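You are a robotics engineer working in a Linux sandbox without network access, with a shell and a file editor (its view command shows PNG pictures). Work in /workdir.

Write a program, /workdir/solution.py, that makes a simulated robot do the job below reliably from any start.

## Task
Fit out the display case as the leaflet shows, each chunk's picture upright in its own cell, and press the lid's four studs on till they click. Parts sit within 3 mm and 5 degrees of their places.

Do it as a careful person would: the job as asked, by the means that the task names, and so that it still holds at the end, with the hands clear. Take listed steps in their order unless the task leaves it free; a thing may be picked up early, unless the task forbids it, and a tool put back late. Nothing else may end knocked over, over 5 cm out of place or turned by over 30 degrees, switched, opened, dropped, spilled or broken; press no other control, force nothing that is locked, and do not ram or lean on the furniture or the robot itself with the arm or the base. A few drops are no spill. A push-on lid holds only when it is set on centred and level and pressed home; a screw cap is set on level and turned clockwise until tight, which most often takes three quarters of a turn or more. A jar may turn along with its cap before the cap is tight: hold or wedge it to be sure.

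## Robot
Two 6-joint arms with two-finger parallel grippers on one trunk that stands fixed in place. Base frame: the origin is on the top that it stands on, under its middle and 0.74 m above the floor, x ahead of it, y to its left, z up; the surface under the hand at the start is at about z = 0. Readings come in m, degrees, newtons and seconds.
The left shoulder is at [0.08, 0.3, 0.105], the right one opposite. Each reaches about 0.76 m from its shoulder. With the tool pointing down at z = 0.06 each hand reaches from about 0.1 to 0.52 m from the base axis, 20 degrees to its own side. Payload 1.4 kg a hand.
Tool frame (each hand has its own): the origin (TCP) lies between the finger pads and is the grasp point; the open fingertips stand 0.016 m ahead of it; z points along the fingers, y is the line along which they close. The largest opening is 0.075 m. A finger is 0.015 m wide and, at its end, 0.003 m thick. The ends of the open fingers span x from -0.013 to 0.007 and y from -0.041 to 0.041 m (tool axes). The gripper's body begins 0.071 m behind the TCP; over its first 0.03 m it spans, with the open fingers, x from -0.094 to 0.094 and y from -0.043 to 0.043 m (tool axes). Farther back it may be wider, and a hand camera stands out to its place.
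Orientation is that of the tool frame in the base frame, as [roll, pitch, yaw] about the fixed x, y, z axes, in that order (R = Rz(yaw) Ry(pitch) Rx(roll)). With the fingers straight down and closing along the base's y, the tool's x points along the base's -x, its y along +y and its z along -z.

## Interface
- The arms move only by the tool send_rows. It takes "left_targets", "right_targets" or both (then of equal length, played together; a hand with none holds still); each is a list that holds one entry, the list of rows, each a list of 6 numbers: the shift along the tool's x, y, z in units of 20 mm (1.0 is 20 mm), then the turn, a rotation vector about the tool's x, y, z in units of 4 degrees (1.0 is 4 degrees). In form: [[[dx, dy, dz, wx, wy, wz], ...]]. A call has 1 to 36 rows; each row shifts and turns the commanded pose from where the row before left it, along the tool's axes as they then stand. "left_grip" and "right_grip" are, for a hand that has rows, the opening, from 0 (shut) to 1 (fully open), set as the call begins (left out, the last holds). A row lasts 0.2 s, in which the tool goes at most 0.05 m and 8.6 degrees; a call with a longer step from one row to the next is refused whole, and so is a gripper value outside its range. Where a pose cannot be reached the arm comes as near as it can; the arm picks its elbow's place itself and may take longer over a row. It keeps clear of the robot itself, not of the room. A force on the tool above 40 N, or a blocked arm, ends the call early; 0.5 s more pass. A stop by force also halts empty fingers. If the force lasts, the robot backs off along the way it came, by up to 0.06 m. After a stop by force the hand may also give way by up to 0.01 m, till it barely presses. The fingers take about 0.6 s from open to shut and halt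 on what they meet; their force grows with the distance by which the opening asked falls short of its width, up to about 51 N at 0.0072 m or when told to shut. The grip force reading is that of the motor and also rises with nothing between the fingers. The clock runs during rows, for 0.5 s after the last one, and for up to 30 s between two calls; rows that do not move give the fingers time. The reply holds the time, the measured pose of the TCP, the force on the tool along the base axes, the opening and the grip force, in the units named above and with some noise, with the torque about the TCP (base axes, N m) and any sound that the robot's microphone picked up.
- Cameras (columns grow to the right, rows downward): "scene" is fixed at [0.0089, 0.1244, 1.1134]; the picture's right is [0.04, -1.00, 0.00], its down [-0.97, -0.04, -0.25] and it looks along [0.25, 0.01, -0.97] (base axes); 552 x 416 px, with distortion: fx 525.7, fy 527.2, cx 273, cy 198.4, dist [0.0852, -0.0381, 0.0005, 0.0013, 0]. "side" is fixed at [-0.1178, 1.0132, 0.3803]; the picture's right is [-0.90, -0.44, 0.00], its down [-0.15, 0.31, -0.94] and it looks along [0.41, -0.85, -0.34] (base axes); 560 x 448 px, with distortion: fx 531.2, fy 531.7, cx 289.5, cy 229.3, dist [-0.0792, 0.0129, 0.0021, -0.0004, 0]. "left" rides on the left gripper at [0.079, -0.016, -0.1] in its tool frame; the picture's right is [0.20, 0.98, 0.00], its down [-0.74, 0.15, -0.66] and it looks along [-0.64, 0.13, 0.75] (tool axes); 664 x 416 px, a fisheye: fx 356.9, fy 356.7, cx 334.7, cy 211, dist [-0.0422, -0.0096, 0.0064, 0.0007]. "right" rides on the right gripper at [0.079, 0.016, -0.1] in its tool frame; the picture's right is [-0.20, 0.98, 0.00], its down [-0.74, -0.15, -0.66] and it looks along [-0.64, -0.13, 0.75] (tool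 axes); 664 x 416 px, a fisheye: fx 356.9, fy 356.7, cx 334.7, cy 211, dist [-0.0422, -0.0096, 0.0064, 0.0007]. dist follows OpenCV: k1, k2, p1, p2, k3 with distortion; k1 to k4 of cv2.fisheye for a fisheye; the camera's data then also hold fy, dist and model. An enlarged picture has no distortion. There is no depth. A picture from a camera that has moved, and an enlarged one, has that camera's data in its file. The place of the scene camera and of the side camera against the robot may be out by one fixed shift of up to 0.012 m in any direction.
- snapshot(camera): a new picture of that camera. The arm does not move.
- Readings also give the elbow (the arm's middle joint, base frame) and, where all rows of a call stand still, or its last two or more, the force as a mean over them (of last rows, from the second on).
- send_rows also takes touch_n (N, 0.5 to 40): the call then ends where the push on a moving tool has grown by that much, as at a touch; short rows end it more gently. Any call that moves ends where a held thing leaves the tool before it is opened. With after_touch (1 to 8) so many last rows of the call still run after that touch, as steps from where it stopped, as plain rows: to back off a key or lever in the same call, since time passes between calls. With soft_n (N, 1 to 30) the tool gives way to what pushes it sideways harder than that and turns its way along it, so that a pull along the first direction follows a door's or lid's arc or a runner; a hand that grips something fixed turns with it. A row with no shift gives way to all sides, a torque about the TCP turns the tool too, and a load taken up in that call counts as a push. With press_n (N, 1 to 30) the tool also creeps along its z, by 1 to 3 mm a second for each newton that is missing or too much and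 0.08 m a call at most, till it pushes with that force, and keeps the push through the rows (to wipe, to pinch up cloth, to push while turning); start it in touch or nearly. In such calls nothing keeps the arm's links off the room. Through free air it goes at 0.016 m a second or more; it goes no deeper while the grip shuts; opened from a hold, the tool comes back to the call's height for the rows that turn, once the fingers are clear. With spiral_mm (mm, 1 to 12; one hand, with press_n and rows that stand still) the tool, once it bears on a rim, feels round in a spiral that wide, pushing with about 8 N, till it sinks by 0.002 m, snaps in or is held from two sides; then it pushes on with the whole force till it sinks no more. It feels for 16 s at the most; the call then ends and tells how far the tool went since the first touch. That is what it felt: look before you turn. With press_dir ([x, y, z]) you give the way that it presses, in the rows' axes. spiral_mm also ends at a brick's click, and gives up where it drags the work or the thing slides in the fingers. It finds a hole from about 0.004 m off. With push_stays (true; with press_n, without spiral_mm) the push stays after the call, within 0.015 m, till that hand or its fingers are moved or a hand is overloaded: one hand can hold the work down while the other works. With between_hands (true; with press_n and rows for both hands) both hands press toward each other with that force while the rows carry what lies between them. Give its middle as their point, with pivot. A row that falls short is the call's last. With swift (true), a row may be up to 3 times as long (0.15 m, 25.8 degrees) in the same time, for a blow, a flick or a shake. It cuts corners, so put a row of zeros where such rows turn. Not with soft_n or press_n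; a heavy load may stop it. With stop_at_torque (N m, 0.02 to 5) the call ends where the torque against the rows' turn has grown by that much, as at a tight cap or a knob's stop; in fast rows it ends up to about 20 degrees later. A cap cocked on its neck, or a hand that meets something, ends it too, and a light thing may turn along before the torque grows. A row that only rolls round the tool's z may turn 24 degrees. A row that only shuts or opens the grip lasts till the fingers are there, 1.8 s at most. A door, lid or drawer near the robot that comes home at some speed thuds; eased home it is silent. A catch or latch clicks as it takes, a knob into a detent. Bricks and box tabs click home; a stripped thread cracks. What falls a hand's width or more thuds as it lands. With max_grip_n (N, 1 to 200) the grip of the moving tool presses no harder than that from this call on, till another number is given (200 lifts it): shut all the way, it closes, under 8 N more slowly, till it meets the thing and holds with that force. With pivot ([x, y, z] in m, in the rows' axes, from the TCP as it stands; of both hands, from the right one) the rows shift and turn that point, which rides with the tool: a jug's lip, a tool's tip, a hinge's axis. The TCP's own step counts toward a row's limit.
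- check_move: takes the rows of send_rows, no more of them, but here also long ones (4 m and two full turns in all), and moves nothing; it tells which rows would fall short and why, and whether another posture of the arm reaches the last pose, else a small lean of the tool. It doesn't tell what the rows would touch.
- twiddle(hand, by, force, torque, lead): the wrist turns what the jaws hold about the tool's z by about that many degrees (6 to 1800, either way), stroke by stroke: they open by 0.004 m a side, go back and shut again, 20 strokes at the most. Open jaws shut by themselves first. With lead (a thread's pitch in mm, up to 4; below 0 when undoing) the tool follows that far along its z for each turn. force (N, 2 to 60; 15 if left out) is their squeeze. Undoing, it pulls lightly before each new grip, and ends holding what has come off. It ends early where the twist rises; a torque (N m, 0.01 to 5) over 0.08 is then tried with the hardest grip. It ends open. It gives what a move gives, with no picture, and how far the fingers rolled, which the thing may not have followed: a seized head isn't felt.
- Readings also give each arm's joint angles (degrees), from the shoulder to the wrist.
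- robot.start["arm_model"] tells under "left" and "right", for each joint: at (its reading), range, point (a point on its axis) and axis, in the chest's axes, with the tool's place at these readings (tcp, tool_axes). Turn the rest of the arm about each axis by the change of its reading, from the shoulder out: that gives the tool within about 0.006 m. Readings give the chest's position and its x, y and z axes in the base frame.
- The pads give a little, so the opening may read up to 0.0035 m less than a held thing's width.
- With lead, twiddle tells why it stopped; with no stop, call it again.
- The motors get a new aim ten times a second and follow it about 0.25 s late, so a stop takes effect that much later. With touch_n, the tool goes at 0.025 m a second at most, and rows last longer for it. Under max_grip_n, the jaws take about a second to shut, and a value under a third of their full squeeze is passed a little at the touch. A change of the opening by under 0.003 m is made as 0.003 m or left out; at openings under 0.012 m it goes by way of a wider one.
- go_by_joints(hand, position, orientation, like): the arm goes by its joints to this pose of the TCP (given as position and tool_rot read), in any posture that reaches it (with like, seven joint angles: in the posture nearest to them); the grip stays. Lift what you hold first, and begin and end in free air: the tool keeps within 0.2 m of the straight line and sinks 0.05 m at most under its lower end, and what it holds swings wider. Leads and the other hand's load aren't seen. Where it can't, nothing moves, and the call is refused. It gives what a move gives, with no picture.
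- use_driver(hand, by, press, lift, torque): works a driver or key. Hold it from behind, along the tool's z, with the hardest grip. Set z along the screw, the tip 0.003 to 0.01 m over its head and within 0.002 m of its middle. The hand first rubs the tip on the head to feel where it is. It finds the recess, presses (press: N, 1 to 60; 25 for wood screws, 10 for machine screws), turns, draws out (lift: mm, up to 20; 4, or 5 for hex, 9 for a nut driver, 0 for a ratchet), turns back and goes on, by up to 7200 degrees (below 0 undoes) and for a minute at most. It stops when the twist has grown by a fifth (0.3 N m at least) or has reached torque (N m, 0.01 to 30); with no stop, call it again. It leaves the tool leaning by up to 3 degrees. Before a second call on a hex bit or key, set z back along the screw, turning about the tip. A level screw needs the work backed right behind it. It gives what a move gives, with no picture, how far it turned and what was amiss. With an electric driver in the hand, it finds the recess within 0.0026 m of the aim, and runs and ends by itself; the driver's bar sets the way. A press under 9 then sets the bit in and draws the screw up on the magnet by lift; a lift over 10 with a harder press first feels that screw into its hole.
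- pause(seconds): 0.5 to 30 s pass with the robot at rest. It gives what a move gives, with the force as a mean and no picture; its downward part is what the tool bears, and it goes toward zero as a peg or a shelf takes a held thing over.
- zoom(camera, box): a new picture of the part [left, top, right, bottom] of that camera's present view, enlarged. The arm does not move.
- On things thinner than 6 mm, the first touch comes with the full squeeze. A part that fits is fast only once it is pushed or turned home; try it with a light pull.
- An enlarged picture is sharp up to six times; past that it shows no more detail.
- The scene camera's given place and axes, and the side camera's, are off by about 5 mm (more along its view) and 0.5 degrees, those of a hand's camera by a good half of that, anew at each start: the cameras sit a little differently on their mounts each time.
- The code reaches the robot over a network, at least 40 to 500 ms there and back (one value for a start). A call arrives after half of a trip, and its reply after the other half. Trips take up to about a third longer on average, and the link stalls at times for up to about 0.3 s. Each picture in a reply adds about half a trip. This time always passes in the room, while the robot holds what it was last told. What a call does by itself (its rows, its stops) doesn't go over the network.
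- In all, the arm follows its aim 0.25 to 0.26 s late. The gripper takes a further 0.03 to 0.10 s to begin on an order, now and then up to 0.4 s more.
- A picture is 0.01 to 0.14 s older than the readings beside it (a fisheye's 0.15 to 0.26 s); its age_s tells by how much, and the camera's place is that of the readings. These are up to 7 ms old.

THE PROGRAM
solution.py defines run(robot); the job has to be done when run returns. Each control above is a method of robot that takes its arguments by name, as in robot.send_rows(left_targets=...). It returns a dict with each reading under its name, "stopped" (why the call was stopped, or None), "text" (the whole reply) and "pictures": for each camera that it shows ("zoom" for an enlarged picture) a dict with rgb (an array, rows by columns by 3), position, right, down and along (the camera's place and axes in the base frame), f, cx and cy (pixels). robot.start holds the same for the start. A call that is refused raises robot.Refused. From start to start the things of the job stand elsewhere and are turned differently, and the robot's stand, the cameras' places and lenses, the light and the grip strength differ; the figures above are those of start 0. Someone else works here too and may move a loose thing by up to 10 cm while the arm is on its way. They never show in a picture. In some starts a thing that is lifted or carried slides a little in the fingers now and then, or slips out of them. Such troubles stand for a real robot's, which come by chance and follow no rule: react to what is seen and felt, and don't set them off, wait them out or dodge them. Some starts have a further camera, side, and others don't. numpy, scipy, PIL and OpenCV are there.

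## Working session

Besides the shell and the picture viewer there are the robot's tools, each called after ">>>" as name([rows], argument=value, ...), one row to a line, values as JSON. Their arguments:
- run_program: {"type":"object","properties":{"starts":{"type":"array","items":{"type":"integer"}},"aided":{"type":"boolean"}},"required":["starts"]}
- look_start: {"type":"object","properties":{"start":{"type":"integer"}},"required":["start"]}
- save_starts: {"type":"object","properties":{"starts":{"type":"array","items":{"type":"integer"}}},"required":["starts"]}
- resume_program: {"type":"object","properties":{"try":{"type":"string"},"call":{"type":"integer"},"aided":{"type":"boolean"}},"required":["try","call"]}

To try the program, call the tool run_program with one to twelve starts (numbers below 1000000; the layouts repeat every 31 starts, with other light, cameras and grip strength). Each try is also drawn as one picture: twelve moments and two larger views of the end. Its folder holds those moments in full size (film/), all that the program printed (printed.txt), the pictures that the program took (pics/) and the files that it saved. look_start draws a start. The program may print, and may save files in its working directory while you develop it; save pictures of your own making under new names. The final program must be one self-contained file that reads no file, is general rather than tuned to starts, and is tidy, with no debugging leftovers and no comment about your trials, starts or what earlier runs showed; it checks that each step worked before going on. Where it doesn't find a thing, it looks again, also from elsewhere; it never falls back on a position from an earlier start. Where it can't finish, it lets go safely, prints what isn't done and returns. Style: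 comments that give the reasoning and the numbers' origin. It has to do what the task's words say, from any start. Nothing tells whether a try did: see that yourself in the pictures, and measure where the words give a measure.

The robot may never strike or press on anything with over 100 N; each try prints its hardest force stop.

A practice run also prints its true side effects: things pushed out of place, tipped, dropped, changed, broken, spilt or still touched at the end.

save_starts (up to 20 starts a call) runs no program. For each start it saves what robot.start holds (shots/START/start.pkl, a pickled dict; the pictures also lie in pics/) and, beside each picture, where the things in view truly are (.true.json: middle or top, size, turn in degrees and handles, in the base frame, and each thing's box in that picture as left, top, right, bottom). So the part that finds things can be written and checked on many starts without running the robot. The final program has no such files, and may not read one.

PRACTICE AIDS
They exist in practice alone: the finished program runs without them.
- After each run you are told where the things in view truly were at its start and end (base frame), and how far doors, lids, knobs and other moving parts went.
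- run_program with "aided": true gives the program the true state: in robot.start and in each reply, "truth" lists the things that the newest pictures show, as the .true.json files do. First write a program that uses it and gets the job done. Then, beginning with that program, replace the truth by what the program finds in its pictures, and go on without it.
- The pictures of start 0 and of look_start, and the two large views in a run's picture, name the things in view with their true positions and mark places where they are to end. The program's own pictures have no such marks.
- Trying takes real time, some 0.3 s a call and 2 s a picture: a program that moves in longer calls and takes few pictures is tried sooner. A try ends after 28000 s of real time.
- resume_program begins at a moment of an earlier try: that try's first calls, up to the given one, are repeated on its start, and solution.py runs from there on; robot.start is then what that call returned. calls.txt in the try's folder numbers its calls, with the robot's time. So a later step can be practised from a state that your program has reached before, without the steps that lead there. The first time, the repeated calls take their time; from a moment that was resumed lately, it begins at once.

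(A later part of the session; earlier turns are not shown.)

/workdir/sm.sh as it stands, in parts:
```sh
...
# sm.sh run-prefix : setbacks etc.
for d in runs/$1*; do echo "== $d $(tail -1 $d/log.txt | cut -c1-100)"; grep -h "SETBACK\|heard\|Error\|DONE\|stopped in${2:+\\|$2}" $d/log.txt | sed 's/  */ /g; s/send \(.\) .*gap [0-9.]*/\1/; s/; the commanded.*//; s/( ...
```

```bash
cd /workdir && for s in 2 6 12 13 14 15 16 17 18 19 20 22; do echo -n "$s: refused $(grep -c refused runs/022_start$s/log.txt) relays $(grep ' plan ' runs/022_start$s/log.txt | grep -vc None) | "; grep "after wiggle\|LEFT.*\(divider\|lid\)" runs/022_start$s/log.txt | sed 's/\[/ /' | awk '{if($3=="LEFT")printf "| "; else printf "%.0f ",$7}'; echo; done; grep -h " plan " runs/022_start{13,15,6}/log.txt | cut -c1-130 | awk '{k=$4 $5 $6 $7 $8 $9 $10; if(k!=p)print; p=k}' | head -40
```

```text
2: refused 10 relays 7 | 
6: refused 8 relays 7 | 0 | 1 | 1 | 5 | 
12: refused 0 relays 0 | 1 | 28 1 | 27 0 | 
13: refused 127 relays 34 | 1 | 1 | 0 | 2 | 
14: refused 38 relays 14 | 0 | -0 | 27 -0 | 0 | 1 | 
15: refused 0 relays 0 | 
16: refused 1 relays 3 | 1 | 11 1 | 0 | 1 | 1 | 
17: refused 17 relays 5 | 14 13 14 14 14 13 14 0 | 
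18: refused 108 relays 31 | 14 -1 | 27 1 | 1 | 4 | 1 | 
19: refused 93 relays 30 | 1 | 1 | 1 | 1 | 9 9 -2 | 
20: refused 7 relays 0 | 14 16 0 | 6 | 1 | 1 | 1 | 
22: refused 1 relays 0 | 14 14 14 14 14 14 14 14 13 14 14 16 
 237  24 plan long divider at [0.35 0.51 0.  ] cost 0.00 direct 0.00 left tilt 0 None
 302  46 plan short divider 1 at [0.33 0.52 0.  ] cost 0.00 direct 0.00 left tilt 0 None
 360  68 plan short divider 2 at [0.29 0.53 0.  ] cost 0.00 direct 0.00 left tilt 0 None
 417  88 plan short divider 3 at [0.26 0.53 0.  ] cost 0.00 direct 0.00 left tilt 0 None
 482 110 plan red chunk at [ 0.14 -0.25  0.  ] cost 4.54 direct inf right tilt 10 [ 0.23 -0.07]
 507 124 plan red chunk at [ 0.23 -0.07  0.  ] cost 0.83 direct 0.83 left tilt 5 None
 571 150 plan red chunk at [ 0.19 -0.07  0.  ] cost 0.83 direct 0.83 left tilt 5 None
 598 163 plan red chunk at [0.15 0.1  0.  ] cost 0.84 direct 0.84 left tilt 5 None
 658 191 plan red chunk at [0.15 0.11 0.  ] cost 0.97 direct 0.97 left tilt 5 None
 686 205 plan red chunk at [0.15 0.1  0.  ] cost 1.09 direct 1.09 left tilt 5 None
 718 218 plan red chunk at [ 0.23 -0.07  0.  ] cost 1.07 direct 1.07 left tilt 5 None
 748 231 plan red chunk at [ 0.22 -0.07  0.  ] cost 1.21 direct 1.21 left tilt 5 None
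 781 245 plan red chunk at [ 0.12 -0.04  0.  ] cost 1.71 direct 1.71 left tilt 0 None
 813 259 plan red chunk at [0.19 0.1  0.  ] cost 1.89 direct 1.89 left tilt 0 None
 845 273 plan red chunk at [ 0.26 -0.1   0.  ] cost 1.85 direct 1.85 left tilt 10 None
 879 286 plan red chunk at [ 0.26 -0.11  0.  ] cost 2.17 direct 2.17 left tilt 0 None
 910 300 plan red chunk at [0.15 0.   0.  ] cost 1.97 direct 1.97 left tilt 5 None
 942 314 plan red chunk at [0.15 0.14 0.  ] cost 2.11 direct 2.11 left tilt 0 None
 976 327 plan red chunk at [ 0.16 -0.    0.  ] cost 2.24 direct 2.24 left tilt 5 None
1011 341 plan red chunk at [ 0.15 -0.    0.  ] cost 2.24 direct 2.24 left tilt 0 None
1042 355 plan red chunk at [ 0.12 -0.14  0.  ] cost 2.28 direct 2.28 left tilt 0 None
1077 368 plan red chunk at [ 0.26 -0.11  0.  ] cost 2.77 direct 2.77 left tilt 10 None
1112 382 plan red chunk at [0.19 0.14 0.  ] cost 2.32 direct 2.32 left tilt 5 None
1149 395 plan red chunk at [0.22 0.14 0.  ] cost 2.43 direct 2.43 left tilt 5 None
1185 409 plan red chunk at [0.19 0.17 0.  ] cost 2.35 direct 2.35 left tilt 5 None
1271 437 plan red chunk at [ 0.15 -0.    0.  ] cost 3.00 direct 3.00 left tilt 0 None
1341 451 plan red chunk at [ 0.26 -0.14  0.  ] cost 3.33 direct 3.33 left tilt 15 None
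1381 465 plan red chunk at [0.12 0.03 0.  ] cost 3.53 direct 3.53 left tilt 5 None
1425 479 plan red chunk at [0.23 0.17 0.  ] cost 1.90 direct 1.90 left tilt 0 None
1462 492 plan red chunk at [0.47 0.   0.  ] cost 2.29 direct 2.29 left tilt 20 None
1498 505 plan red chunk at [ 0.47 -0.    0.  ] cost 2.63 direct 2.63 left tilt 20 None
1547 519 plan red chunk at [ 0.26 -0.1   0.  ] cost 4.60 direct 4.60 left tilt 5 None
1590 533 plan red chunk at [0.12 0.03 0.  ] cost 3.38 direct 3.38 left tilt 10 None
1650 547 plan red chunk at [ 0.15 -0.11  0.  ] cost 3.64 direct 3.64 left tilt 5 None
1717 561 plan red chunk at [ 0.23 -0.1   0.  ] cost 4.29 direct 4.29 left tilt 0 None
 236  24 plan long divider at [0.24 0.57 0.  ] cost 0.00 direct 0.00 left tilt 0 None
 308  46 plan short divider 1 at [0.21 0.57 0.  ] cost 0.00 direct 0.00 left tilt 0 None
 370  66 plan short divider 2 at [0.17 0.57 0.  ] cost 0.00 direct 0.00 left tilt 0 None
 442  86 plan short divider 3 at [0.14 0.56 0.  ] cost 0.00 direct 0.00 left tilt 0 None
 509 108 plan red chunk at [0.38 0.13 0.  ] cost 1.04 direct 1.04 left tilt 0 None
```

```bash
cd /workdir && wc -l src/*.py && cat sm.sh lg.sh ed.py && cat src/65_arm.py
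```

```text
    99 src/10_geom.py
    80 src/20_picture.py
   208 src/30_shapes.py
   237 src/40_models.py
   157 src/45_find.py
    55 src/50_kin.py
    68 src/55_hand.py
    89 src/60_belief.py
   175 src/65_arm.py
   325 src/70_room.py
   100 src/80_parts.py
   505 src/90_job.py
  2098 total
#!/bin/bash
# sm.sh run-prefix : setbacks etc.
for d in runs/$1*; do echo "== $d $(tail -1 $d/log.txt | cut -c1-100)"; grep -h "SETBACK\|heard\|Error\|DONE\|stopped in${2:+\\|$2}" $d/log.txt | sed 's/  */ /g; s/send \(.\) .*gap [0-9.]*/\1/; s/; the commanded.*//; s/(the readings.*//' | cut -c1-150 | awk '{k=$0; sub(/^ *[0-9]+ [0-9]+ (SETBACK#[0-9]+)?/,"",k); if(k!=p)print; p=k}' | head -${3:-25}; done
#!/bin/bash
# lg.sh run from-pattern [n]
sed -n "/$2/,\$p" runs/$1/log.txt | grep -v "in hand\|^ *[~^]*$\|^    [a-z]" | sed 's/ sd .*//; s/  */ /g; s/_grip//' | cut -c1-${4:-170} | head -${3:-60}
def sub(p,*pairs):
    p='/workdir/src/'+p if '/' not in p else p
    import glob; p=glob.glob(p+'*')[0]; s=open(p).read()
    for a,b in zip(pairs[::2],pairs[1::2]):
        assert s.count(a)==1,(s.count(a),a)
        s=s.replace(a,b)
    open(p,'w').write(s)
# ---------------------------------------------------------------- moving an arm

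class Setback(Exception):
    """A step did not go as planned."""


class Arm:
    """Takes true poses and sends the commands that lead there. The true joint angles are the read
    ones plus a fixed offset, a sag in step with the joint's load, and the gears' play."""

    OFFSET_SD = np.array([1.2, 1.2, 1.2, 1.5, 2.0, 2.0]) * DEG
    SAG, SAG_SD = np.array([0, 0.04, 0.3, 0.6, 0.5, 0]) * DEG, np.array([0, 0.08, 0.15, 0.3, 0.4, 0]) * DEG   # per N m
    PLAY_SD = np.array([0.12, 0.05, 0.06, 0.12, 0.16, 0.13]) * DEG
    ROW = np.repeat([0.02, 4 * DEG], 3)         # the units of send_rows

    def __init__(self, robot, side, belief):
        self.robot, self.side, self.belief = robot, side, belief
        self.error = np.array([np.zeros(6), self.SAG, np.zeros(6)])
        belief.admit(self, np.diag(np.r_[self.OFFSET_SD, self.SAG_SD, self.PLAY_SD] ** 2))
        self.camera = Frame(belief, self, MOUNTS[side], spread([1.5 * MM, 1.5 * MM, 4 * MM], 0.35 * DEG))
        self.q, self.load, self.clicks, self.shunned = None, None, 0, []
        self.take(robot.start)
        self.command = self.reading

    def take(self, reply):
        roll, pitch, yaw = np.array(reply[self.side + "_tool_rot"]) * DEG
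        self.reading = pose(reply[self.side + "_position"], about(2, yaw) @ about(1, pitch) @ about(0, roll))
        self.gap, self.reply = reply[self.side + "_finger_gap"], reply
        self.clicks += "snap" in str(reply.get("heard")) or "click" in str(reply.get("heard"))
        q = joints_for(self.side, self.reading, beyond=1.0)
        if self.q is not None:      # a joint that moves by more than its play may come to rest anywhere in it
            moved = np.abs(q - self.q)
            keep = np.exp(-0.02 - moved / (0.5 * DEG))
            self.error[2] *= keep
            drift = (0.08 * DEG) ** 2 * moved
            self.belief.loosen(self, np.diag(np.r_[drift, np.zeros(6), (1 - keep ** 2) * self.PLAY_SD ** 2]),
                               np.r_[np.ones(12), keep])
        self.q = q

    def loosen(self, angle):
        self.belief.loosen(self, np.diag(np.r_[np.full(6, angle ** 2), np.zeros(12)]))

    def loads(self, q):
        """Gravity's torque on each joint, less that of a middling posture; the masses are rough guesses."""
        near = q + np.vstack([np.zeros(6), 1e-5 * np.eye(6)])
        height = skeleton(self.side, near)[..., 2] @ [0.65, 1.1, 0.9, 0.4]
        height += tool_pose(self.side, near)[:, 2] @ [-0.0445, 0, -0.09, 1]
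        return 9.81 * (height[0] - height[1:]) / 1e-5 - [0, 7.4, 5.6, 0, 0, 0]

    def misreading(self, q):
        return self.error[0] + self.error[1] * self.loads(q) + self.error[2]

    @property
    def joints(self):
        return self.q + self.misreading(self.q)

    @property
    def T(self):
        return tool_pose(self.side, self.joints)

    def locate(self):
        T, *near = tool_pose(self.side, self.joints + np.vstack([np.zeros(6), 1e-4 * np.eye(6)]))
        each = np.array([as_six(inverse(T) @ N) for N in near]).T / 1e-4
        J = np.zeros((6, len(self.belief.cov)))
        J[:, self.span] = np.c_[each, each * self.loads(self.q), each]
        return T, J

    def correct(self, change):
        self.error += change.reshape(3, 6)

    def strain(self, T):
        """How near to its limits the arm is at these poses; infinite where it cannot get there."""
        q = joints_for(self.side, T) - self.error[0]
        spare = np.minimum(q - LOWEST, HIGHEST - q).min(-1)
        slack = (UPPER_ARM + FOREARM) * (1 - np.cos((q[..., 2] - FOREARM_BEND) / 2))
        cost = (np.maximum([1.2 - spare / (9 * DEG), 3 - spare / DEG, 2 - slack / 0.016], 0) ** 2).sum(0)
        for posture in self.shunned:
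            cost = cost + 6 * np.exp(-np.abs(q + self.error[0] - posture).max(-1) / (5 * DEG))
        return np.where((spare > 0) & (slack > 3 * MM), cost, np.inf)

    def allows(self, *poses):
        """Ask if the robot would go to these poses, as it keeps further from its own body than I do; shun any it would not."""
        for q in joints_for(self.side, np.array(poses)):
            row = as_six(inverse(self.command) @ self.commands_for([q])[0]) / self.ROW
            if "no clear posture" in self.robot.check_move(**{self.side + "_targets": [[row.tolist()]]})["text"]:
                trace("refused", self.side, q / DEG)
                self.shunned.append(q)
                return False
        return True

    def solids(self, q=None):
        """The arm as (shape, pose) pairs, to tell what it hides and what it stands in the way of."""
        q = self.joints if q is None else q
        cube = block((-1, 1), (-1, 1), (-1, 1)) @ about(2, -q[0])
        lumps = [centre + cube * radius for centre, radius in zip(*limb_balls(self.side, q))]
        limbs = [[BASES[self.side] + 0.04 * cube, lumps[2]], lumps[3:7], lumps[6:]]
        return [(Shape([(np.vstack(limb), HIDING) for limb in limbs]), np.eye(4)),
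                (hand_shape(round(self.gap, 3)), tool_pose(self.side, q))]

    def send(self, commands, gap=None, **options):
        """Run through these commanded poses, one row each. Tells why the robot stopped early, if it did."""
        if gap is not None:
            options[self.side + "_grip"] = float(np.clip(gap / WIDEST, 0, 1))
        for first in range(0, len(commands), 36):
            rows = []
            for T in commands[first:first + 36]:
                rows.append((as_six(inverse(self.command) @ T) / self.ROW).tolist())
                self.command = T
            self.take(self.robot.send_rows(**{self.side + "_targets": [rows]}, **options))
            trace("send", self.side, len(rows), options, self.reply)
            if self.reply["stopped"] or "press_n" in options:
                self.command = self.reading
                return self.reply["stopped"]
        return None

    def commands_for(self, path):
        return tool_pose(self.side, np.array([q - self.misreading(q) for q in path]))

    def commands_near(self, poses):
        """Commands for true poses close by, which keep the strain that the joints are under now."""
        here, *commands = self.commands_for(joints_for(self.side, np.array([self.T, *poses]), beyond=1.0))
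        return [advanced(T, apart(here, self.command)) for T in commands]

    def commands_along(self, path, step, rest=2):
        """Rows along a fine path of true joint angles, easing in and out, with some still rows at the end."""
        poses = self.commands_for(path)
        lag = apart(poses[0], self.command)
        changes = np.array([apart(A, B) for A, B in zip(poses, poses[1:])])
        effort = np.maximum(np.linalg.norm(changes[:, :3], axis=1) / step, np.linalg.norm(changes[:, 3:], axis=1) / (7 * DEG))
        effort = np.r_[0, np.cumsum(effort + 1e-9)]
        count = int(effort[-1] + 2.0)
        pace = np.minimum(np.minimum(np.arange(count) + 1, count - np.arange(count)), 2.5)
        commands = []
        for done in np.cumsum(pace) / pace.sum():
            at = np.interp(done * effort[-1], effort, np.arange(len(poses)))
            k = min(int(at), len(changes) - 1)
            commands.append(advanced(poses[k], (at - k) * changes[k] + (1 - done) * lag))
        return commands + commands[-1:] * rest

    def straight(self, *goals):
        """Joint angles along straight lines of the tool through these poses."""
        corners = [self.T, *goals]
        poses = [advanced(A, share * apart(A, B)) for A, B in zip(corners, goals) for share in np.linspace(0, 1, 6)]
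        if np.isnan(joints_for(self.side, goals[-1])).any():
            raise Setback("out of reach")
        return joints_for(self.side, np.array(poses), beyond=1.0)

    def follow(self, path, step=0.04, gap=None, free=True):
        """Go along a path that should meet nothing; free: it ends touching nothing, too."""
        stopped = self.send(self.commands_along(path, step), gap)
        short = length(apart(self.reading, self.command)[:3])
        if free or short > 0.02:
            self.command = self.reading         # from here on, steps count from where the arm came to rest
        if stopped or short > 0.02:
            self.shunned.append(path[-1])
            raise Setback(f"the {self.side} arm was held up")

    def move(self, *goals, step=0.015, gap=None, free=True):
        self.follow(self.straight(*goals), step, gap, free)

    def settle(self, goal, gap=None):
        """Go to a nearby pose exactly. Friction leaves a joint up to a third of a degree off its
        command; a shiver that dies away brings it to the middle of that band."""
        commands = self.commands_along(self.straight(goal), 0.015, rest=0)
        q = joints_for(self.side, commands[-1])
        swing = np.linspace(0.6, 0.1, 10) * (-1) ** np.arange(10) * DEG
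        shiver = tool_pose(self.side, q + np.outer(swing, [1, 0.7, -1, 1, 1, 1]))
        if self.send(commands + list(shiver) + commands[-1:] * 2, gap):
            raise Setback(f"the {self.side} arm was held up")
        self.command = self.reading

    def grip(self, gap, **options):
        self.send([self.command] * 5, gap, **options)
```

```bash
cd /workdir && cat src/90_job.py
```

```text
# ---------------------------------------------------------------- the job

class Job(Room):
    def __init__(self, robot):
        super().__init__(robot)
        self.case = case = Case(self.belief, "case", None)
        self.leaflet, self.rack = Leaflet(self.belief, "leaflet", LEAFLET), Rack(self.belief, "rack", None)
        self.dividers = [LongDivider("long divider", LONG_DIVIDER, case, pose(FLOOR * UP))]
        self.dividers += [ShortDivider(f"short divider {k + 1}", SHORT_DIVIDER, case,
                                       standing(x * CELL_PITCH, 0, np.pi / 2, FLOOR)) for k, x in enumerate((0, -1, 1))]
        self.chunks = [ChunkPart(f"{colour} chunk", Chunk(colour), case,
                                 standing((k % 4 - 1.5) * CELL_PITCH, (0.5 - k // 4) * ROW_PITCH, 0, FLOOR))
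                       for k, colour in enumerate(CHUNKS)]
        self.lid, self.studs = LidPart("lid", LID, case, pose(RIM * UP)), []
        for k, place in enumerate(PINS):
            pin = Pin(self.belief, "pin", PIN)
            pin.reset(case, pose(place), spread(0.2 * MM, 0.1 * DEG))
            self.studs.append(Stud(f"stud {k + 1}", STUD, pin, pose(LID_THICKNESS * UP)))
        self.parts = self.dividers + self.chunks + [self.lid] + self.studs      # in the leaflet's order
        for divider, seat in zip(self.dividers, RACK_SEATS):
            divider.reset(self.rack, seat, spread([1.0 * MM, 0.3 * MM, 0.3 * MM], [1.0 * DEG, 0.1 * DEG, 0.2 * DEG]))
        self.regroup()
        self.things = [self.case, self.leaflet, self.rack] + self.parts
        self.front_known = False

    def regroup(self):
        """A divider that is not being dealt with counts as a part of the rack or case that it stands in."""
        for holder, shape in (self.rack, rack_shape), (self.case, case_shape):
            holder.shape = shape([(d.shape, d.local) for d in self.dividers if d.parent is holder and not d.known])

    # ---- finding things

    def survey(self):
        for arm in self.arms:
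            self.calibrate_camera(arm)
        picture = self.overview()
        self.search([thing for thing in self.things if thing not in self.dividers], picture)
        if self.case.known:
            self.read_nameplate(picture)

    def search(self, wanted, picture, area=TABLE):
        """Find these things in a picture and, as long as any is missing, through the hands' cameras."""
        unseen = from_above(picture, 0, 0.04, np.clip(area, *self.mat))[0].reshape(-1, 3)
        for _ in range(10):
            wanted = [thing for thing in wanted if not self.find(thing, picture, area)]
            if not wanted or not len(unseen):
                break
            picture, shown = self.look_from_elsewhere(unseen)
            if picture is None:
                break
            unseen = unseen[~shown]
        return not wanted

    def read_nameplate(self, picture):
        """Settle which long side is the front, if either shows well: the brass plate is yellower than the wood beside it."""
        picture.T, eye = self.cameras[picture.camera].T, (inverse(self.case.T) @ picture.T)[:3, 3]
        side = np.sign(eye[1])
        x = np.r_[np.arange(-38, 39, 2), np.arange(55, 94, 2), np.arange(-93, -54, 2)]
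        points = carry(self.case.T, box(x, [72 * side], (14, 17, 20)))
        uv = picture.pixel(points)
        shows = picture.inside(uv) & ~self.hidden(picture.camera, points, self.solids([self.case], self.arms))
        plate = np.repeat(np.abs(x) < 45, 3)
        if unit(eye - [0, 0.072 * side, 0])[1] * side < 0.3 or min(shows[plate].mean(), shows[~plate].mean()) < 0.3:
            return
        blue = tint(picture.sample(uv))[:, 1]
        yellower = np.median(blue[shows & ~plate]) - np.median(blue[shows & plate])
        trace("nameplate", picture.camera, side, yellower)
        self.front_known = yellower > 0.25 or abs(yellower) < 0.08
        if self.front_known and (yellower > 0.25) == (side > 0):
            self.case.local = self.case.local @ HALF_TURN
            self.belief.loosen(self.case, np.zeros((6, 6)), [-1, -1, 1, -1, -1, 1])

    def find_front(self):
        points = box(range(-75, 76, 15), (-72, 72), (17,))
        for _ in range(4):
            if self.front_known:
                return
            picture, shown = self.look_from_elsewhere(carry(self.case.T, points), np.outer(np.sign(points[:, 1]), self.case.T[:3, 1]))
            if picture is None:
                break
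            if self.track(self.case, picture):
                self.read_nameplate(picture)
                points = points[~shown]
            else:
                self.find_again(self.case)
        if not self.front_known:
            raise Setback("the nameplate was not seen")

    def track(self, thing, picture):
        """Measure a thing where it is expected, or else a good way around there."""
        return self.measure(thing, picture, *(spread([size, size, 0], [0, 0, size / thing.shape.radius])
                                              for size in (0.3 * MM, 8 * MM)))

    def find_again(self, thing):
        """Look for a thing that is not where it was: nearby first, then all over the table."""
        near = thing.T[:2, 3] + np.array([[-1], [1]]) * (0.15 + thing.reach)
        corners = block(near[:, 0], near[:, 1], (0, 0.04))
        for arm in self.arms:
            if not arm.load:
                self.park(arm, block(np.linspace(*near[:, 0], 9), np.linspace(*near[:, 1], 9), (0,)))
        if not self.search([thing], self.close_up("scene", corners), near) and not self.search([thing], self.sharp_scene()):
            raise Setback(f"the {thing.name} was not found")

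    def sight(self, thing, picture):
        """Measure a thing on the table from the hand. If it has been moved, find it and have the step planned anew."""
        expected = thing.T
        if not self.track(thing, picture):
            near = thing.T[:2, 3] + np.array([[-1], [1]]) * (0.15 + thing.reach)
            if not self.find(thing, picture, near):
                self.find_again(thing)
                raise Setback(f"the {thing.name} was not where it had been")
        if length(apart(expected, thing.T)[:3]) > 0.025:
            raise Setback(f"the {thing.name} was not where it had been")

    # ---- choosing hand and grip

    def rate(self, part, arm, at, rise, gap):
        """For each grip, the cost of holding the part with it at this pose and of getting there from above."""
        T = at @ part.grips
        cost = arm.strain(T) + arm.strain(over(T, rise)) + arm.strain(T + pose(rise * UP) - np.eye(4)) / 9
        able = np.flatnonzero(np.isfinite(cost))
        for poses, least, plenty in ((T, 0.3 * MM, 3 * MM), (over(T, rise), 3 * MM, 0.02)) if len(able) else ():
            room = self.clearance(arm, joints_for(arm.side, poses[able]), gap, without=[part], other_arm=False)
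            cost[able] += np.where(room > least, 2 * np.maximum(1 - room / plenty, 0) ** 2, np.inf)
        return cost

    def rise_of(self, part):
        return part.depth if part.parent is part.site else 0.02 if part.shape.radius > 0.05 else 0.004

    def plan(self, part):
        """The hand and grip to take a part with, and the spot on the table to bring it to first if no
        grip serves both where it lies and at its seat: from there it is taken anew, by either hand."""
        taking = np.array([self.rate(part, arm, part.T, self.rise_of(part), self.opening_for(part)) for arm in self.arms])
        seating = np.array([self.seat_costs(part, arm) for arm in self.arms])
        direct = taking + seating + 1.5 * part.costs
        k, g = np.unravel_index(direct.argmin(), direct.shape)
        best = direct.min(), self.arms[k], part.grips[g], None
        detour = 2.5
        if best[0] > detour and np.isfinite(taking.min() + seating.min()):
            first, second = taking + part.costs, seating + 1.5 * part.costs
            spots, crowding = self.free_spots(part)
            reach = np.full((len(spots),) + taking.shape, np.inf)
            for k, arm in enumerate(self.arms):
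                useful = (first[k] < first.min() + 1.0) | (second[k] < second.min() + 1.0)
                reach[:, k, useful] = arm.strain(spots[:, None] @ part.grips[useful])
            rough = (reach + first).min((1, 2)) + (reach + second).min((1, 2)) + crowding
            for count, s in enumerate(np.argsort(rough)[:150]):
                if rough[s] + detour >= best[0] or (count > 8 and best[0] < rough[s] + detour + 0.5):
                    break
                there = np.array([self.rate(part, arm, spots[s], 0.02, part.opening) for arm in self.arms])
                k, g = np.unravel_index((there + first).argmin(), first.shape)
                cost = (there + first).min() + (there + second).min() + crowding[s] + detour
                if cost < best[0]:
                    best = cost, self.arms[k], part.grips[g], spots[s]
        trace("plan", part.name, "at", part.T[:3, 3], "cost %.2f direct %.2f" % (best[0], direct.min()), best[1].side, "tilt %.0f" % (180 - lean_of(best[2]) / DEG), None if best[3] is None else best[3][:2, 3])
        if not np.isfinite(best[0]):
            raise Setback(f"no hand can bring the {part.name} to its seat")
        return best[1:]

    def opening_for(self, part):
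        return part.width[1] + 1 * MM if part.parent is self.case else part.opening

    def seat_costs(self, part, arm):
        gap = part.width[1] + 1 * MM
        if part in self.studs:      # round, so of a grip only the tilt matters here
            costs = self.rate(part, arm, part.site.T @ part.seat, part.depth, gap).reshape(len(part.seats), -1)
            return np.tile(costs.min(0), len(costs))
        return np.min([self.rate(part, arm, self.case.T @ seat, part.depth, gap) for seat in part.seats], 0)

    def free_spots(self, part):
        """Poses on the mat where a part could be put down, and a cost for being near other things or far off."""
        turns = range(0, 360, 30) if part not in self.studs else range(0, 360, 45)
        spots = np.array([standing(x, y, yaw * DEG) for x in np.arange(0.12, 0.5, 0.035)
                          for y in np.arange(-0.49, 0.6, 0.035) for yaw in turns])
        way = np.linalg.norm(spots[:, None, :2, 3] - [part.T[:2, 3], self.case.T[:2, 3]], axis=2)
        outline = np.vstack([part.shape.corners[::1 + len(part.shape.corners) // 16], part.shape.edges[::6, :3]])
        outline = np.vstack([outline * [share, share, 1] for share in np.arange(1, 0, -0.035 / part.shape.radius)])
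        points = outline @ spots[:, :3, :3].transpose(0, 2, 1) + spots[:, None, :3, 3]
        room = np.minimum(points[..., :2] - self.mat[0], self.mat[1] - points[..., :2]).min((1, 2))
        for shape, T in self.solids([part]):
            near = (room > 0.02) & (np.linalg.norm(spots[:, :3, 3] - carry(T, shape.middle), axis=1) < shape.radius + part.shape.radius + 0.05)
            room[near] = np.minimum(room[near], shape.clearance(T, points[near]).min(1))
        free = room > 0.02
        return spots[free], (np.maximum(1 - room / 0.05, 0) + 0.5 * way.sum(1))[free]

    # ---- taking and putting down

    def take(self, arm, part, grip):
        rise, opening = self.rise_of(part), self.opening_for(part)
        self.travel(arm, joints_for(arm.side, over(part.T @ grip, rise)), opening)
        self.sight_part(arm, part)
        # A second look with the fingertips just above the part leaves only a short way to go blind.
        T = part.T @ grip
        clear = part.shape.high[2] + 8 * MM - (grip[2, 3] - 0.016)
        near = shifted(T, min(rise, clear) * UP + max(clear - rise, 0) * T[:3, 2] / T[2, 2])
        arm.move(near)
        self.sight_part(arm, part)
        if part in self.studs:
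            self.track(part, self.close_up(arm.side, carry(part.T, STUD.corners)))
        T = part.T @ grip
        arm.move(shifted(T, min(rise, clear) * UP), T, step=0.008)
        if length(apart(arm.T, T)[:3]) > 1.2 * MM:
            arm.move(T)
        trace("at grasp", apart(arm.T, T) / U_)
        arm.grip(0)
        if not part.width[0] - 2 * MM < arm.gap < part.width[1] + 2 * MM:
            arm.grip(opening)
            arm.move(near, over(T, rise))
            part.loosen([5 * MM, 5 * MM, 0], [0, 0, 0.1])
            raise Setback(f"the fingers missed the {part.name}")
        part.ride_on(arm)
        part.settle_in(inverse(grip))
        arm.load, part.fitted = part, False
        arm.move(shifted(arm.T, rise * UP), over(arm.T, rise), step=0.012)

    def sight_part(self, arm, part):
        picture = self.picture(arm.side)
        if part.parent is self.belief:
            self.sight(part, picture)
        else:
            self.sight(self.rack if part.parent is self.rack else self.case, picture)
            if not self.track(part, picture):
                raise Setback(f"the {part.name} was not where it had been")

    def see_load(self, arm, picture):
        """Measure how the part lies in the hand, where it may have slid."""
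        part = arm.load
        own = adjoint(inverse(part.local))
        slides = [own @ spread(np.array([size, 0.1, size]) * MM, np.array([0.1, 1.2 * size, 0.1]) * DEG) @ own.T
                  for size in (0.5, 4)]
        if arm.gap < part.width[0] - 2 * MM or not self.measure(part, picture, *slides):
            raise Setback(f"the {part.name} is not in the hand as it was")
        trace("in hand", part.name, as_six(part.local) / U_)

    def put_down(self, arm, spot):
        part = arm.load
        self.travel(arm, joints_for(arm.side, over(spot @ inverse(part.local), 0.02)))
        with contextlib.suppress(Setback):
            self.see_load(arm, self.picture(arm.side))
        T = spot @ inverse(part.local)
        arm.move(shifted(T, 0.02 * UP), shifted(T, 3 * MM * UP), step=0.008, free=False)
        self.press(arm, 2)
        arm.grip(part.opening)
        arm.load = None
        part.stand(part.T, 2 * MM, 2 * MM / part.shape.radius)
        arm.move(shifted(T, 0.02 * UP), over(T, 0.02))

    def fetch(self, part):
        """Get a part into a hand that can bring it to its seat."""
        for _ in range(16):
            arm, grip, spot = self.plan(part)
            T = np.array([at @ grip for at in (part.T, spot) if at is not None])
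            if not arm.allows(*T, *over(T, self.rise_of(part))):
                continue
            self.take(arm, part, grip)
            if spot is None:
                return arm
            self.put_down(arm, spot)
        raise Setback(f"no grip on the {part.name} served")

    # ---- fitting

    def tool_at(self, part, seat, height=0.0):
        return part.site.T @ shifted(seat, height * UP) @ inverse(part.local)

    def off_seat(self, part, seat):
        """How far each corner of a part is from its place (n x 3, in the case's axes)."""
        return carry(inverse(part.site.T) @ part.T, part.shape.corners) - carry(seat, part.shape.corners)

    def see_both(self, arm):
        """Measure the case and the held part. A stud has but a millimetre to spare, so it and its pin are enlarged."""
        part, picture = arm.load, self.picture(arm.side)
        self.sight(self.case, picture)
        if part in self.studs:
            picture = self.close_up(arm.side, np.vstack([carry(T, STUD.corners) for T in (part.T, part.site.T)]))
            self.measure(part.site, picture, spread([MM, MM, 0], 0))
        self.see_load(arm, picture)

    def line_up(self, arm, seat, height, tolerance):
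        """Hold the part that high over its seat, looking and correcting until it is within the tolerance."""
        part = arm.load
        for attempt in range(6):
            arm.settle(self.tool_at(part, seat, height))
            self.see_both(arm)
            off = self.off_seat(part, seat)
            trace("line up", as_six(inverse(seat) @ inverse(part.site.T) @ part.T) / U_, np.abs(off[:, :2]).max() / MM)
            if np.abs(off[:, :2]).max() < tolerance + attempt * 0.25 * MM:
                return
        raise Setback(f"the {part.name} could not be lined up")

    def bring(self, arm):
        """Carry the held part to over the handiest of its seats."""
        part, costs = arm.load, []
        for seat in part.seats:
            T = np.array([self.tool_at(part, seat), over(self.tool_at(part, seat), part.depth)])
            costs.append(arm.strain(T).sum())
            if np.isfinite(costs[-1]):
                room = self.clearance(arm, joints_for(arm.side, T), arm.gap + 4 * MM, without=[part], other_arm=False)
                costs[-1] += 2 * (np.maximum(1 - room / [3 * MM, 0.02], 0) ** 2).sum()
        for k in np.argsort(costs):
            T = self.tool_at(part, part.seats[k])
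            if costs[k] < 16 and arm.allows(T, over(T, part.depth)):
                self.travel(arm, joints_for(arm.side, over(T, part.depth)))
                self.see_both(arm)
                return part.seats[k]
        raise Setback(f"the {part.name} cannot be fitted as it is held")

    def press(self, arm, force, commands=(), **options):
        down = unit((inverse(arm.command) @ arm.commands_near([shifted(arm.T, -5 * MM * UP)])[0])[:3, 3])
        arm.send([*commands] + [arm.command] * (3 if commands else 7), press_n=force, press_dir=down.tolist(), **options)
        if force > 6:       # or else the joints would stay wound up, and spring when the fingers open
            self.press(arm, 1.5)

    def wiggle(self, arm, size, rows, sink=0.0):
        """Commands that rub the held part's ends to and fro, each at its own pace, so that each passes over its slot."""
        part, poses = arm.load, []
        for k in range(1, rows + 1):
            one, other, lengthwise = size * min((k + 3) / 16, 1, (rows - k) / 4) * np.sin(np.array([1.57, 1.1, 0.45]) * k)
            change = standing(lengthwise, (one + other) / 2, (one - other) / (2 * part.shape.high[0]), -sink * (k / rows) ** 0.6)
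            poses.append(part.T @ change @ inverse(part.local))
        self.case.loosen([MM, MM, 0], [0, 0, 0.3 * DEG])
        return arm.commands_near(poses)

    def let_go(self, arm):
        part = arm.load
        arm.grip(arm.gap + 6 * MM if part in self.dividers + self.chunks else part.opening)
        arm.load = None
        part.ride_on(part.site)
        part.loosen(MM, MM / part.shape.radius)
        arm.move(shifted(arm.T, part.depth * UP), over(arm.T, part.depth), step=0.012)

    def height_over(self, part, seat):
        return self.off_seat(part, seat)[:, 2].mean()

    def slot_in(self, arm, seat, depth):
        """For a divider, which goes that deep into its slots with half a millimetre to spare, and for the lid, which
        goes over its pins. The first stretch is slow: an end that ran ahead would tip the part and jam it."""
        part = arm.load
        for size in np.array([1.5, 2, 2.5, 3.5]) * MM:
            self.line_up(arm, seat, depth + 6 * MM, 1 * MM)
            arm.move(self.tool_at(part, seat, depth + 2 * MM), free=False)
            arm.send(self.wiggle(arm, size, 36, sink=8 * MM))
            trace("shallow", as_six(inverse(seat) @ inverse(self.case.T) @ part.T) / U_)
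            self.press(arm, 5, self.wiggle(arm, size, 18))
            self.see_both(arm)
            trace("after wiggle", as_six(inverse(seat) @ inverse(self.case.T) @ part.T) / U_)
            if self.height_over(part, seat) < 2.5 * MM + depth / 5:
                return self.press(arm, 12)
            self.level(arm, seat @ pose((0, 6 * MM, depth)))
        raise Setback(f"the {part.name} did not go down into its seat")

    def level(self, arm, rest):
        """Press a part that may have tipped in the fingers down just beside its seat, where it comes to lie level."""
        part = arm.load
        sunk = max(-self.height_over(part, rest), 0) + 5 * MM
        arm.move(shifted(arm.T, 2 * sunk * UP), self.tool_at(part, rest, sunk), step=0.008)
        self.press(arm, 6, [arm.command] * 12)
        part.loosen([MM, 0, 2 * MM], [0, 6 * DEG, 0])
        trace("level", as_six(inverse(rest) @ inverse(self.case.T) @ part.T) / U_)
        part.assume(part.site, rest, [0.1, 0.1, 0.3 * MM], [1.0, 0.1 * DEG, 1.0])
        arm.move(shifted(arm.T, 6 * MM * UP))

    def set_in(self, arm, seat):
        """Lower a chunk into its cell. If it drifts as it touches down, aim off by that and try again."""
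        part, drift = arm.load, np.zeros(3)
        arm.move(self.tool_at(part, seat, part.depth))
        self.see_both(arm)
        arm.move(self.tool_at(part, seat, part.depth), self.tool_at(part, seat, 6 * MM))
        for _ in range(3):
            self.line_up(arm, shifted(seat, -drift), 2.5 * MM, 1 * MM)
            self.press(arm, 2)
            self.see_both(arm)
            off = self.off_seat(part, seat) * [1, 1, 0]
            trace("down", as_six(inverse(seat) @ inverse(part.site.T) @ part.T) / U_)
            if np.abs(off).max() < 1.3 * MM:
                return
            drift += 0.6 * off.mean(0)

    def click_on(self, arm, seat):
        """On top of its pin a stud stands 8.5 mm over its seat; slipped over it, 4 mm."""
        stud, clicks = arm.load, arm.clicks
        for _ in range(3):
            arm.move(self.tool_at(stud, seat, 0.028))       # from this high, all of the pin shows
            self.see_both(arm)
            self.line_up(arm, seat, 0.013, 0.5 * MM)
            arm.move(self.tool_at(stud, seat, 0.010), free=False)
            self.press(arm, 3)
            trace("touch", as_six(inverse(seat) @ inverse(stud.site.T) @ stud.T) / U_)
            if self.height_over(stud, seat) > 5.5 * MM:
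                self.press(arm, 8, spiral_mm=3)
            trace("sought", as_six(inverse(seat) @ inverse(stud.site.T) @ stud.T) / U_)
            if self.height_over(stud, seat) < 5.8 * MM or arm.clicks > clicks:
                self.press(arm, 20)         # pushed much harder, it slides in the fingers
                stud.clicked = arm.clicks > clicks
                return
            arm.move(shifted(arm.T, 0.012 * UP))
        raise Setback(f"the {stud.name} did not go over its pin")

    def press_home(self, stud):
        """Press a stud that needs more than a grip can give with the shut fingertips, as upright as may be."""
        costs = np.array([self.rate(stud, arm, stud.site.T @ stud.seat, stud.depth, 0) + 3 * stud.costs for arm in self.arms])
        k, g = np.unravel_index(costs.argmin(), costs.shape)
        if np.isinf(costs[k, g]):
            raise Setback(f"no hand can press the {stud.name}")
        arm, R = self.arms[k], (stud.site.T @ stud.grips[g])[:3, :3]
        tip, clicks = np.array([np.clip(0.75 - 60 * R[2, 0], -4, 5), 0, 15.5]) * MM, arm.clicks      # their lowest point

        def tool(height):
            return pose(carry(stud.site.T @ stud.seat, (0.016 + height) * UP) - R @ tip, R)

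        self.travel(arm, joints_for(arm.side, tool(0.03)), 0)
        self.sight_part(arm, stud)
        for _ in range(2):
            arm.settle(tool(9 * MM))
            self.sight(self.case, self.picture(arm.side))
        self.press(arm, 4)
        trace("thumb", apart(tool(0), arm.T) / U_)
        for leeway in 4 * MM, 7 * MM:
            if arm.clicks == clicks and length(apart(tool(2 * MM), arm.T)[:3]) < leeway:
                self.press(arm, 30)
        stud.clicked = arm.clicks > clicks
        arm.move(shifted(arm.T, 0.03 * UP))
        if not stud.clicked:
            raise Setback(f"the {stud.name} did not click")

    def place(self, part):
        if part in self.dividers and part.parent is self.rack:
            part.known = True
            self.regroup()
        if not part.known:
            self.find_again(part)
        arm = self.hand_of(part) if self.hand_of(part) in self.arms else self.fetch(part)
        seat = self.bring(arm)
        if part in self.chunks:
            self.set_in(arm, seat)
        elif part in self.studs:
            self.click_on(arm, seat)
        else:
            self.slot_in(arm, seat, PIN_TOP - RIM if part is self.lid else DIVIDER_HEIGHT)
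        self.let_go(arm)
        picture = self.picture(arm.side)
        self.sight(self.case, picture)
        # The hand has felt all but a chunk go home, so a poor view of them is no cause for doubt.
        seen = self.track(part, picture) or part not in self.chunks
        trace("left", self, part, seat)
        if not part.clicked and (not seen or (np.abs(self.off_seat(part, seat)) > part.tolerance).any()):
            raise Setback(f"the {part.name} does not sit in its place")
        part.fitted = True
        if part not in self.chunks:         # its seat holds it more exactly than it can be seen
            part.reset(part.site, seat, spread([0.3 * MM, 0.3 * MM, 2 * MM if part in self.studs else 0], 0.2 * DEG))
        if part in self.dividers:
            part.known = False
            self.regroup()

    def install(self, part):
        if not part.fitted and not part.clicked:
            self.place(part)
        if part in self.studs and not part.clicked:
            self.press_home(part)

    # ---- getting over setbacks

    def back_off(self):
        """Raise the hands, and note if one has lost what it held."""
        for arm in self.arms:
            if arm.load and arm.gap < arm.load.width[0] - 2 * MM:
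                arm.load.stand(arm.load.T, 0.1, 1.0)
                arm.load.known, arm.load = False, None
            if arm.T[2, 3] < CARRY_HEIGHT - 0.02:
                arm.move(shifted(arm.T, 0.03 * UP), over(arm.T, 0.03))

    def set_aside(self, arm):
        """Put down whatever a hand holds, on a free spot nearby."""
        part = arm.load
        spots, crowding = self.free_spots(part)
        T = spots @ inverse(part.local)
        cost = arm.strain(T) + arm.strain(over(T, 0.02)) + crowding
        for s in np.argsort(cost)[:min(200, np.isfinite(cost).sum())]:
            q = joints_for(arm.side, np.array([T[s], over(T[s], 0.02)]))
            if (self.clearance(arm, q, part.opening, without=[part], other_arm=False) > [0, 0.015]).all():
                return self.put_down(arm, spots[s])
        raise Setback(f"there is no spot to put the {part.name} on")

    def persist(self, step, *args):
        """Try a step again after each setback; after every second one, with the part gripped anew."""
        for attempt in range(10):
            try:
                if attempt:
                    self.back_off()
                for arm in self.arms:
                    if arm.load and attempt % 2 == 0:
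                        self.set_aside(arm)
                return step(*args)
            except (Setback, self.robot.Refused) as setback:
                reason = str(setback)
                trace("setback", reason, self)
        raise Setback(reason)

    def work(self):
        self.persist(self.survey)
        self.persist(self.find_front)
        for part in self.parts:
            self.persist(self.install, part)
```

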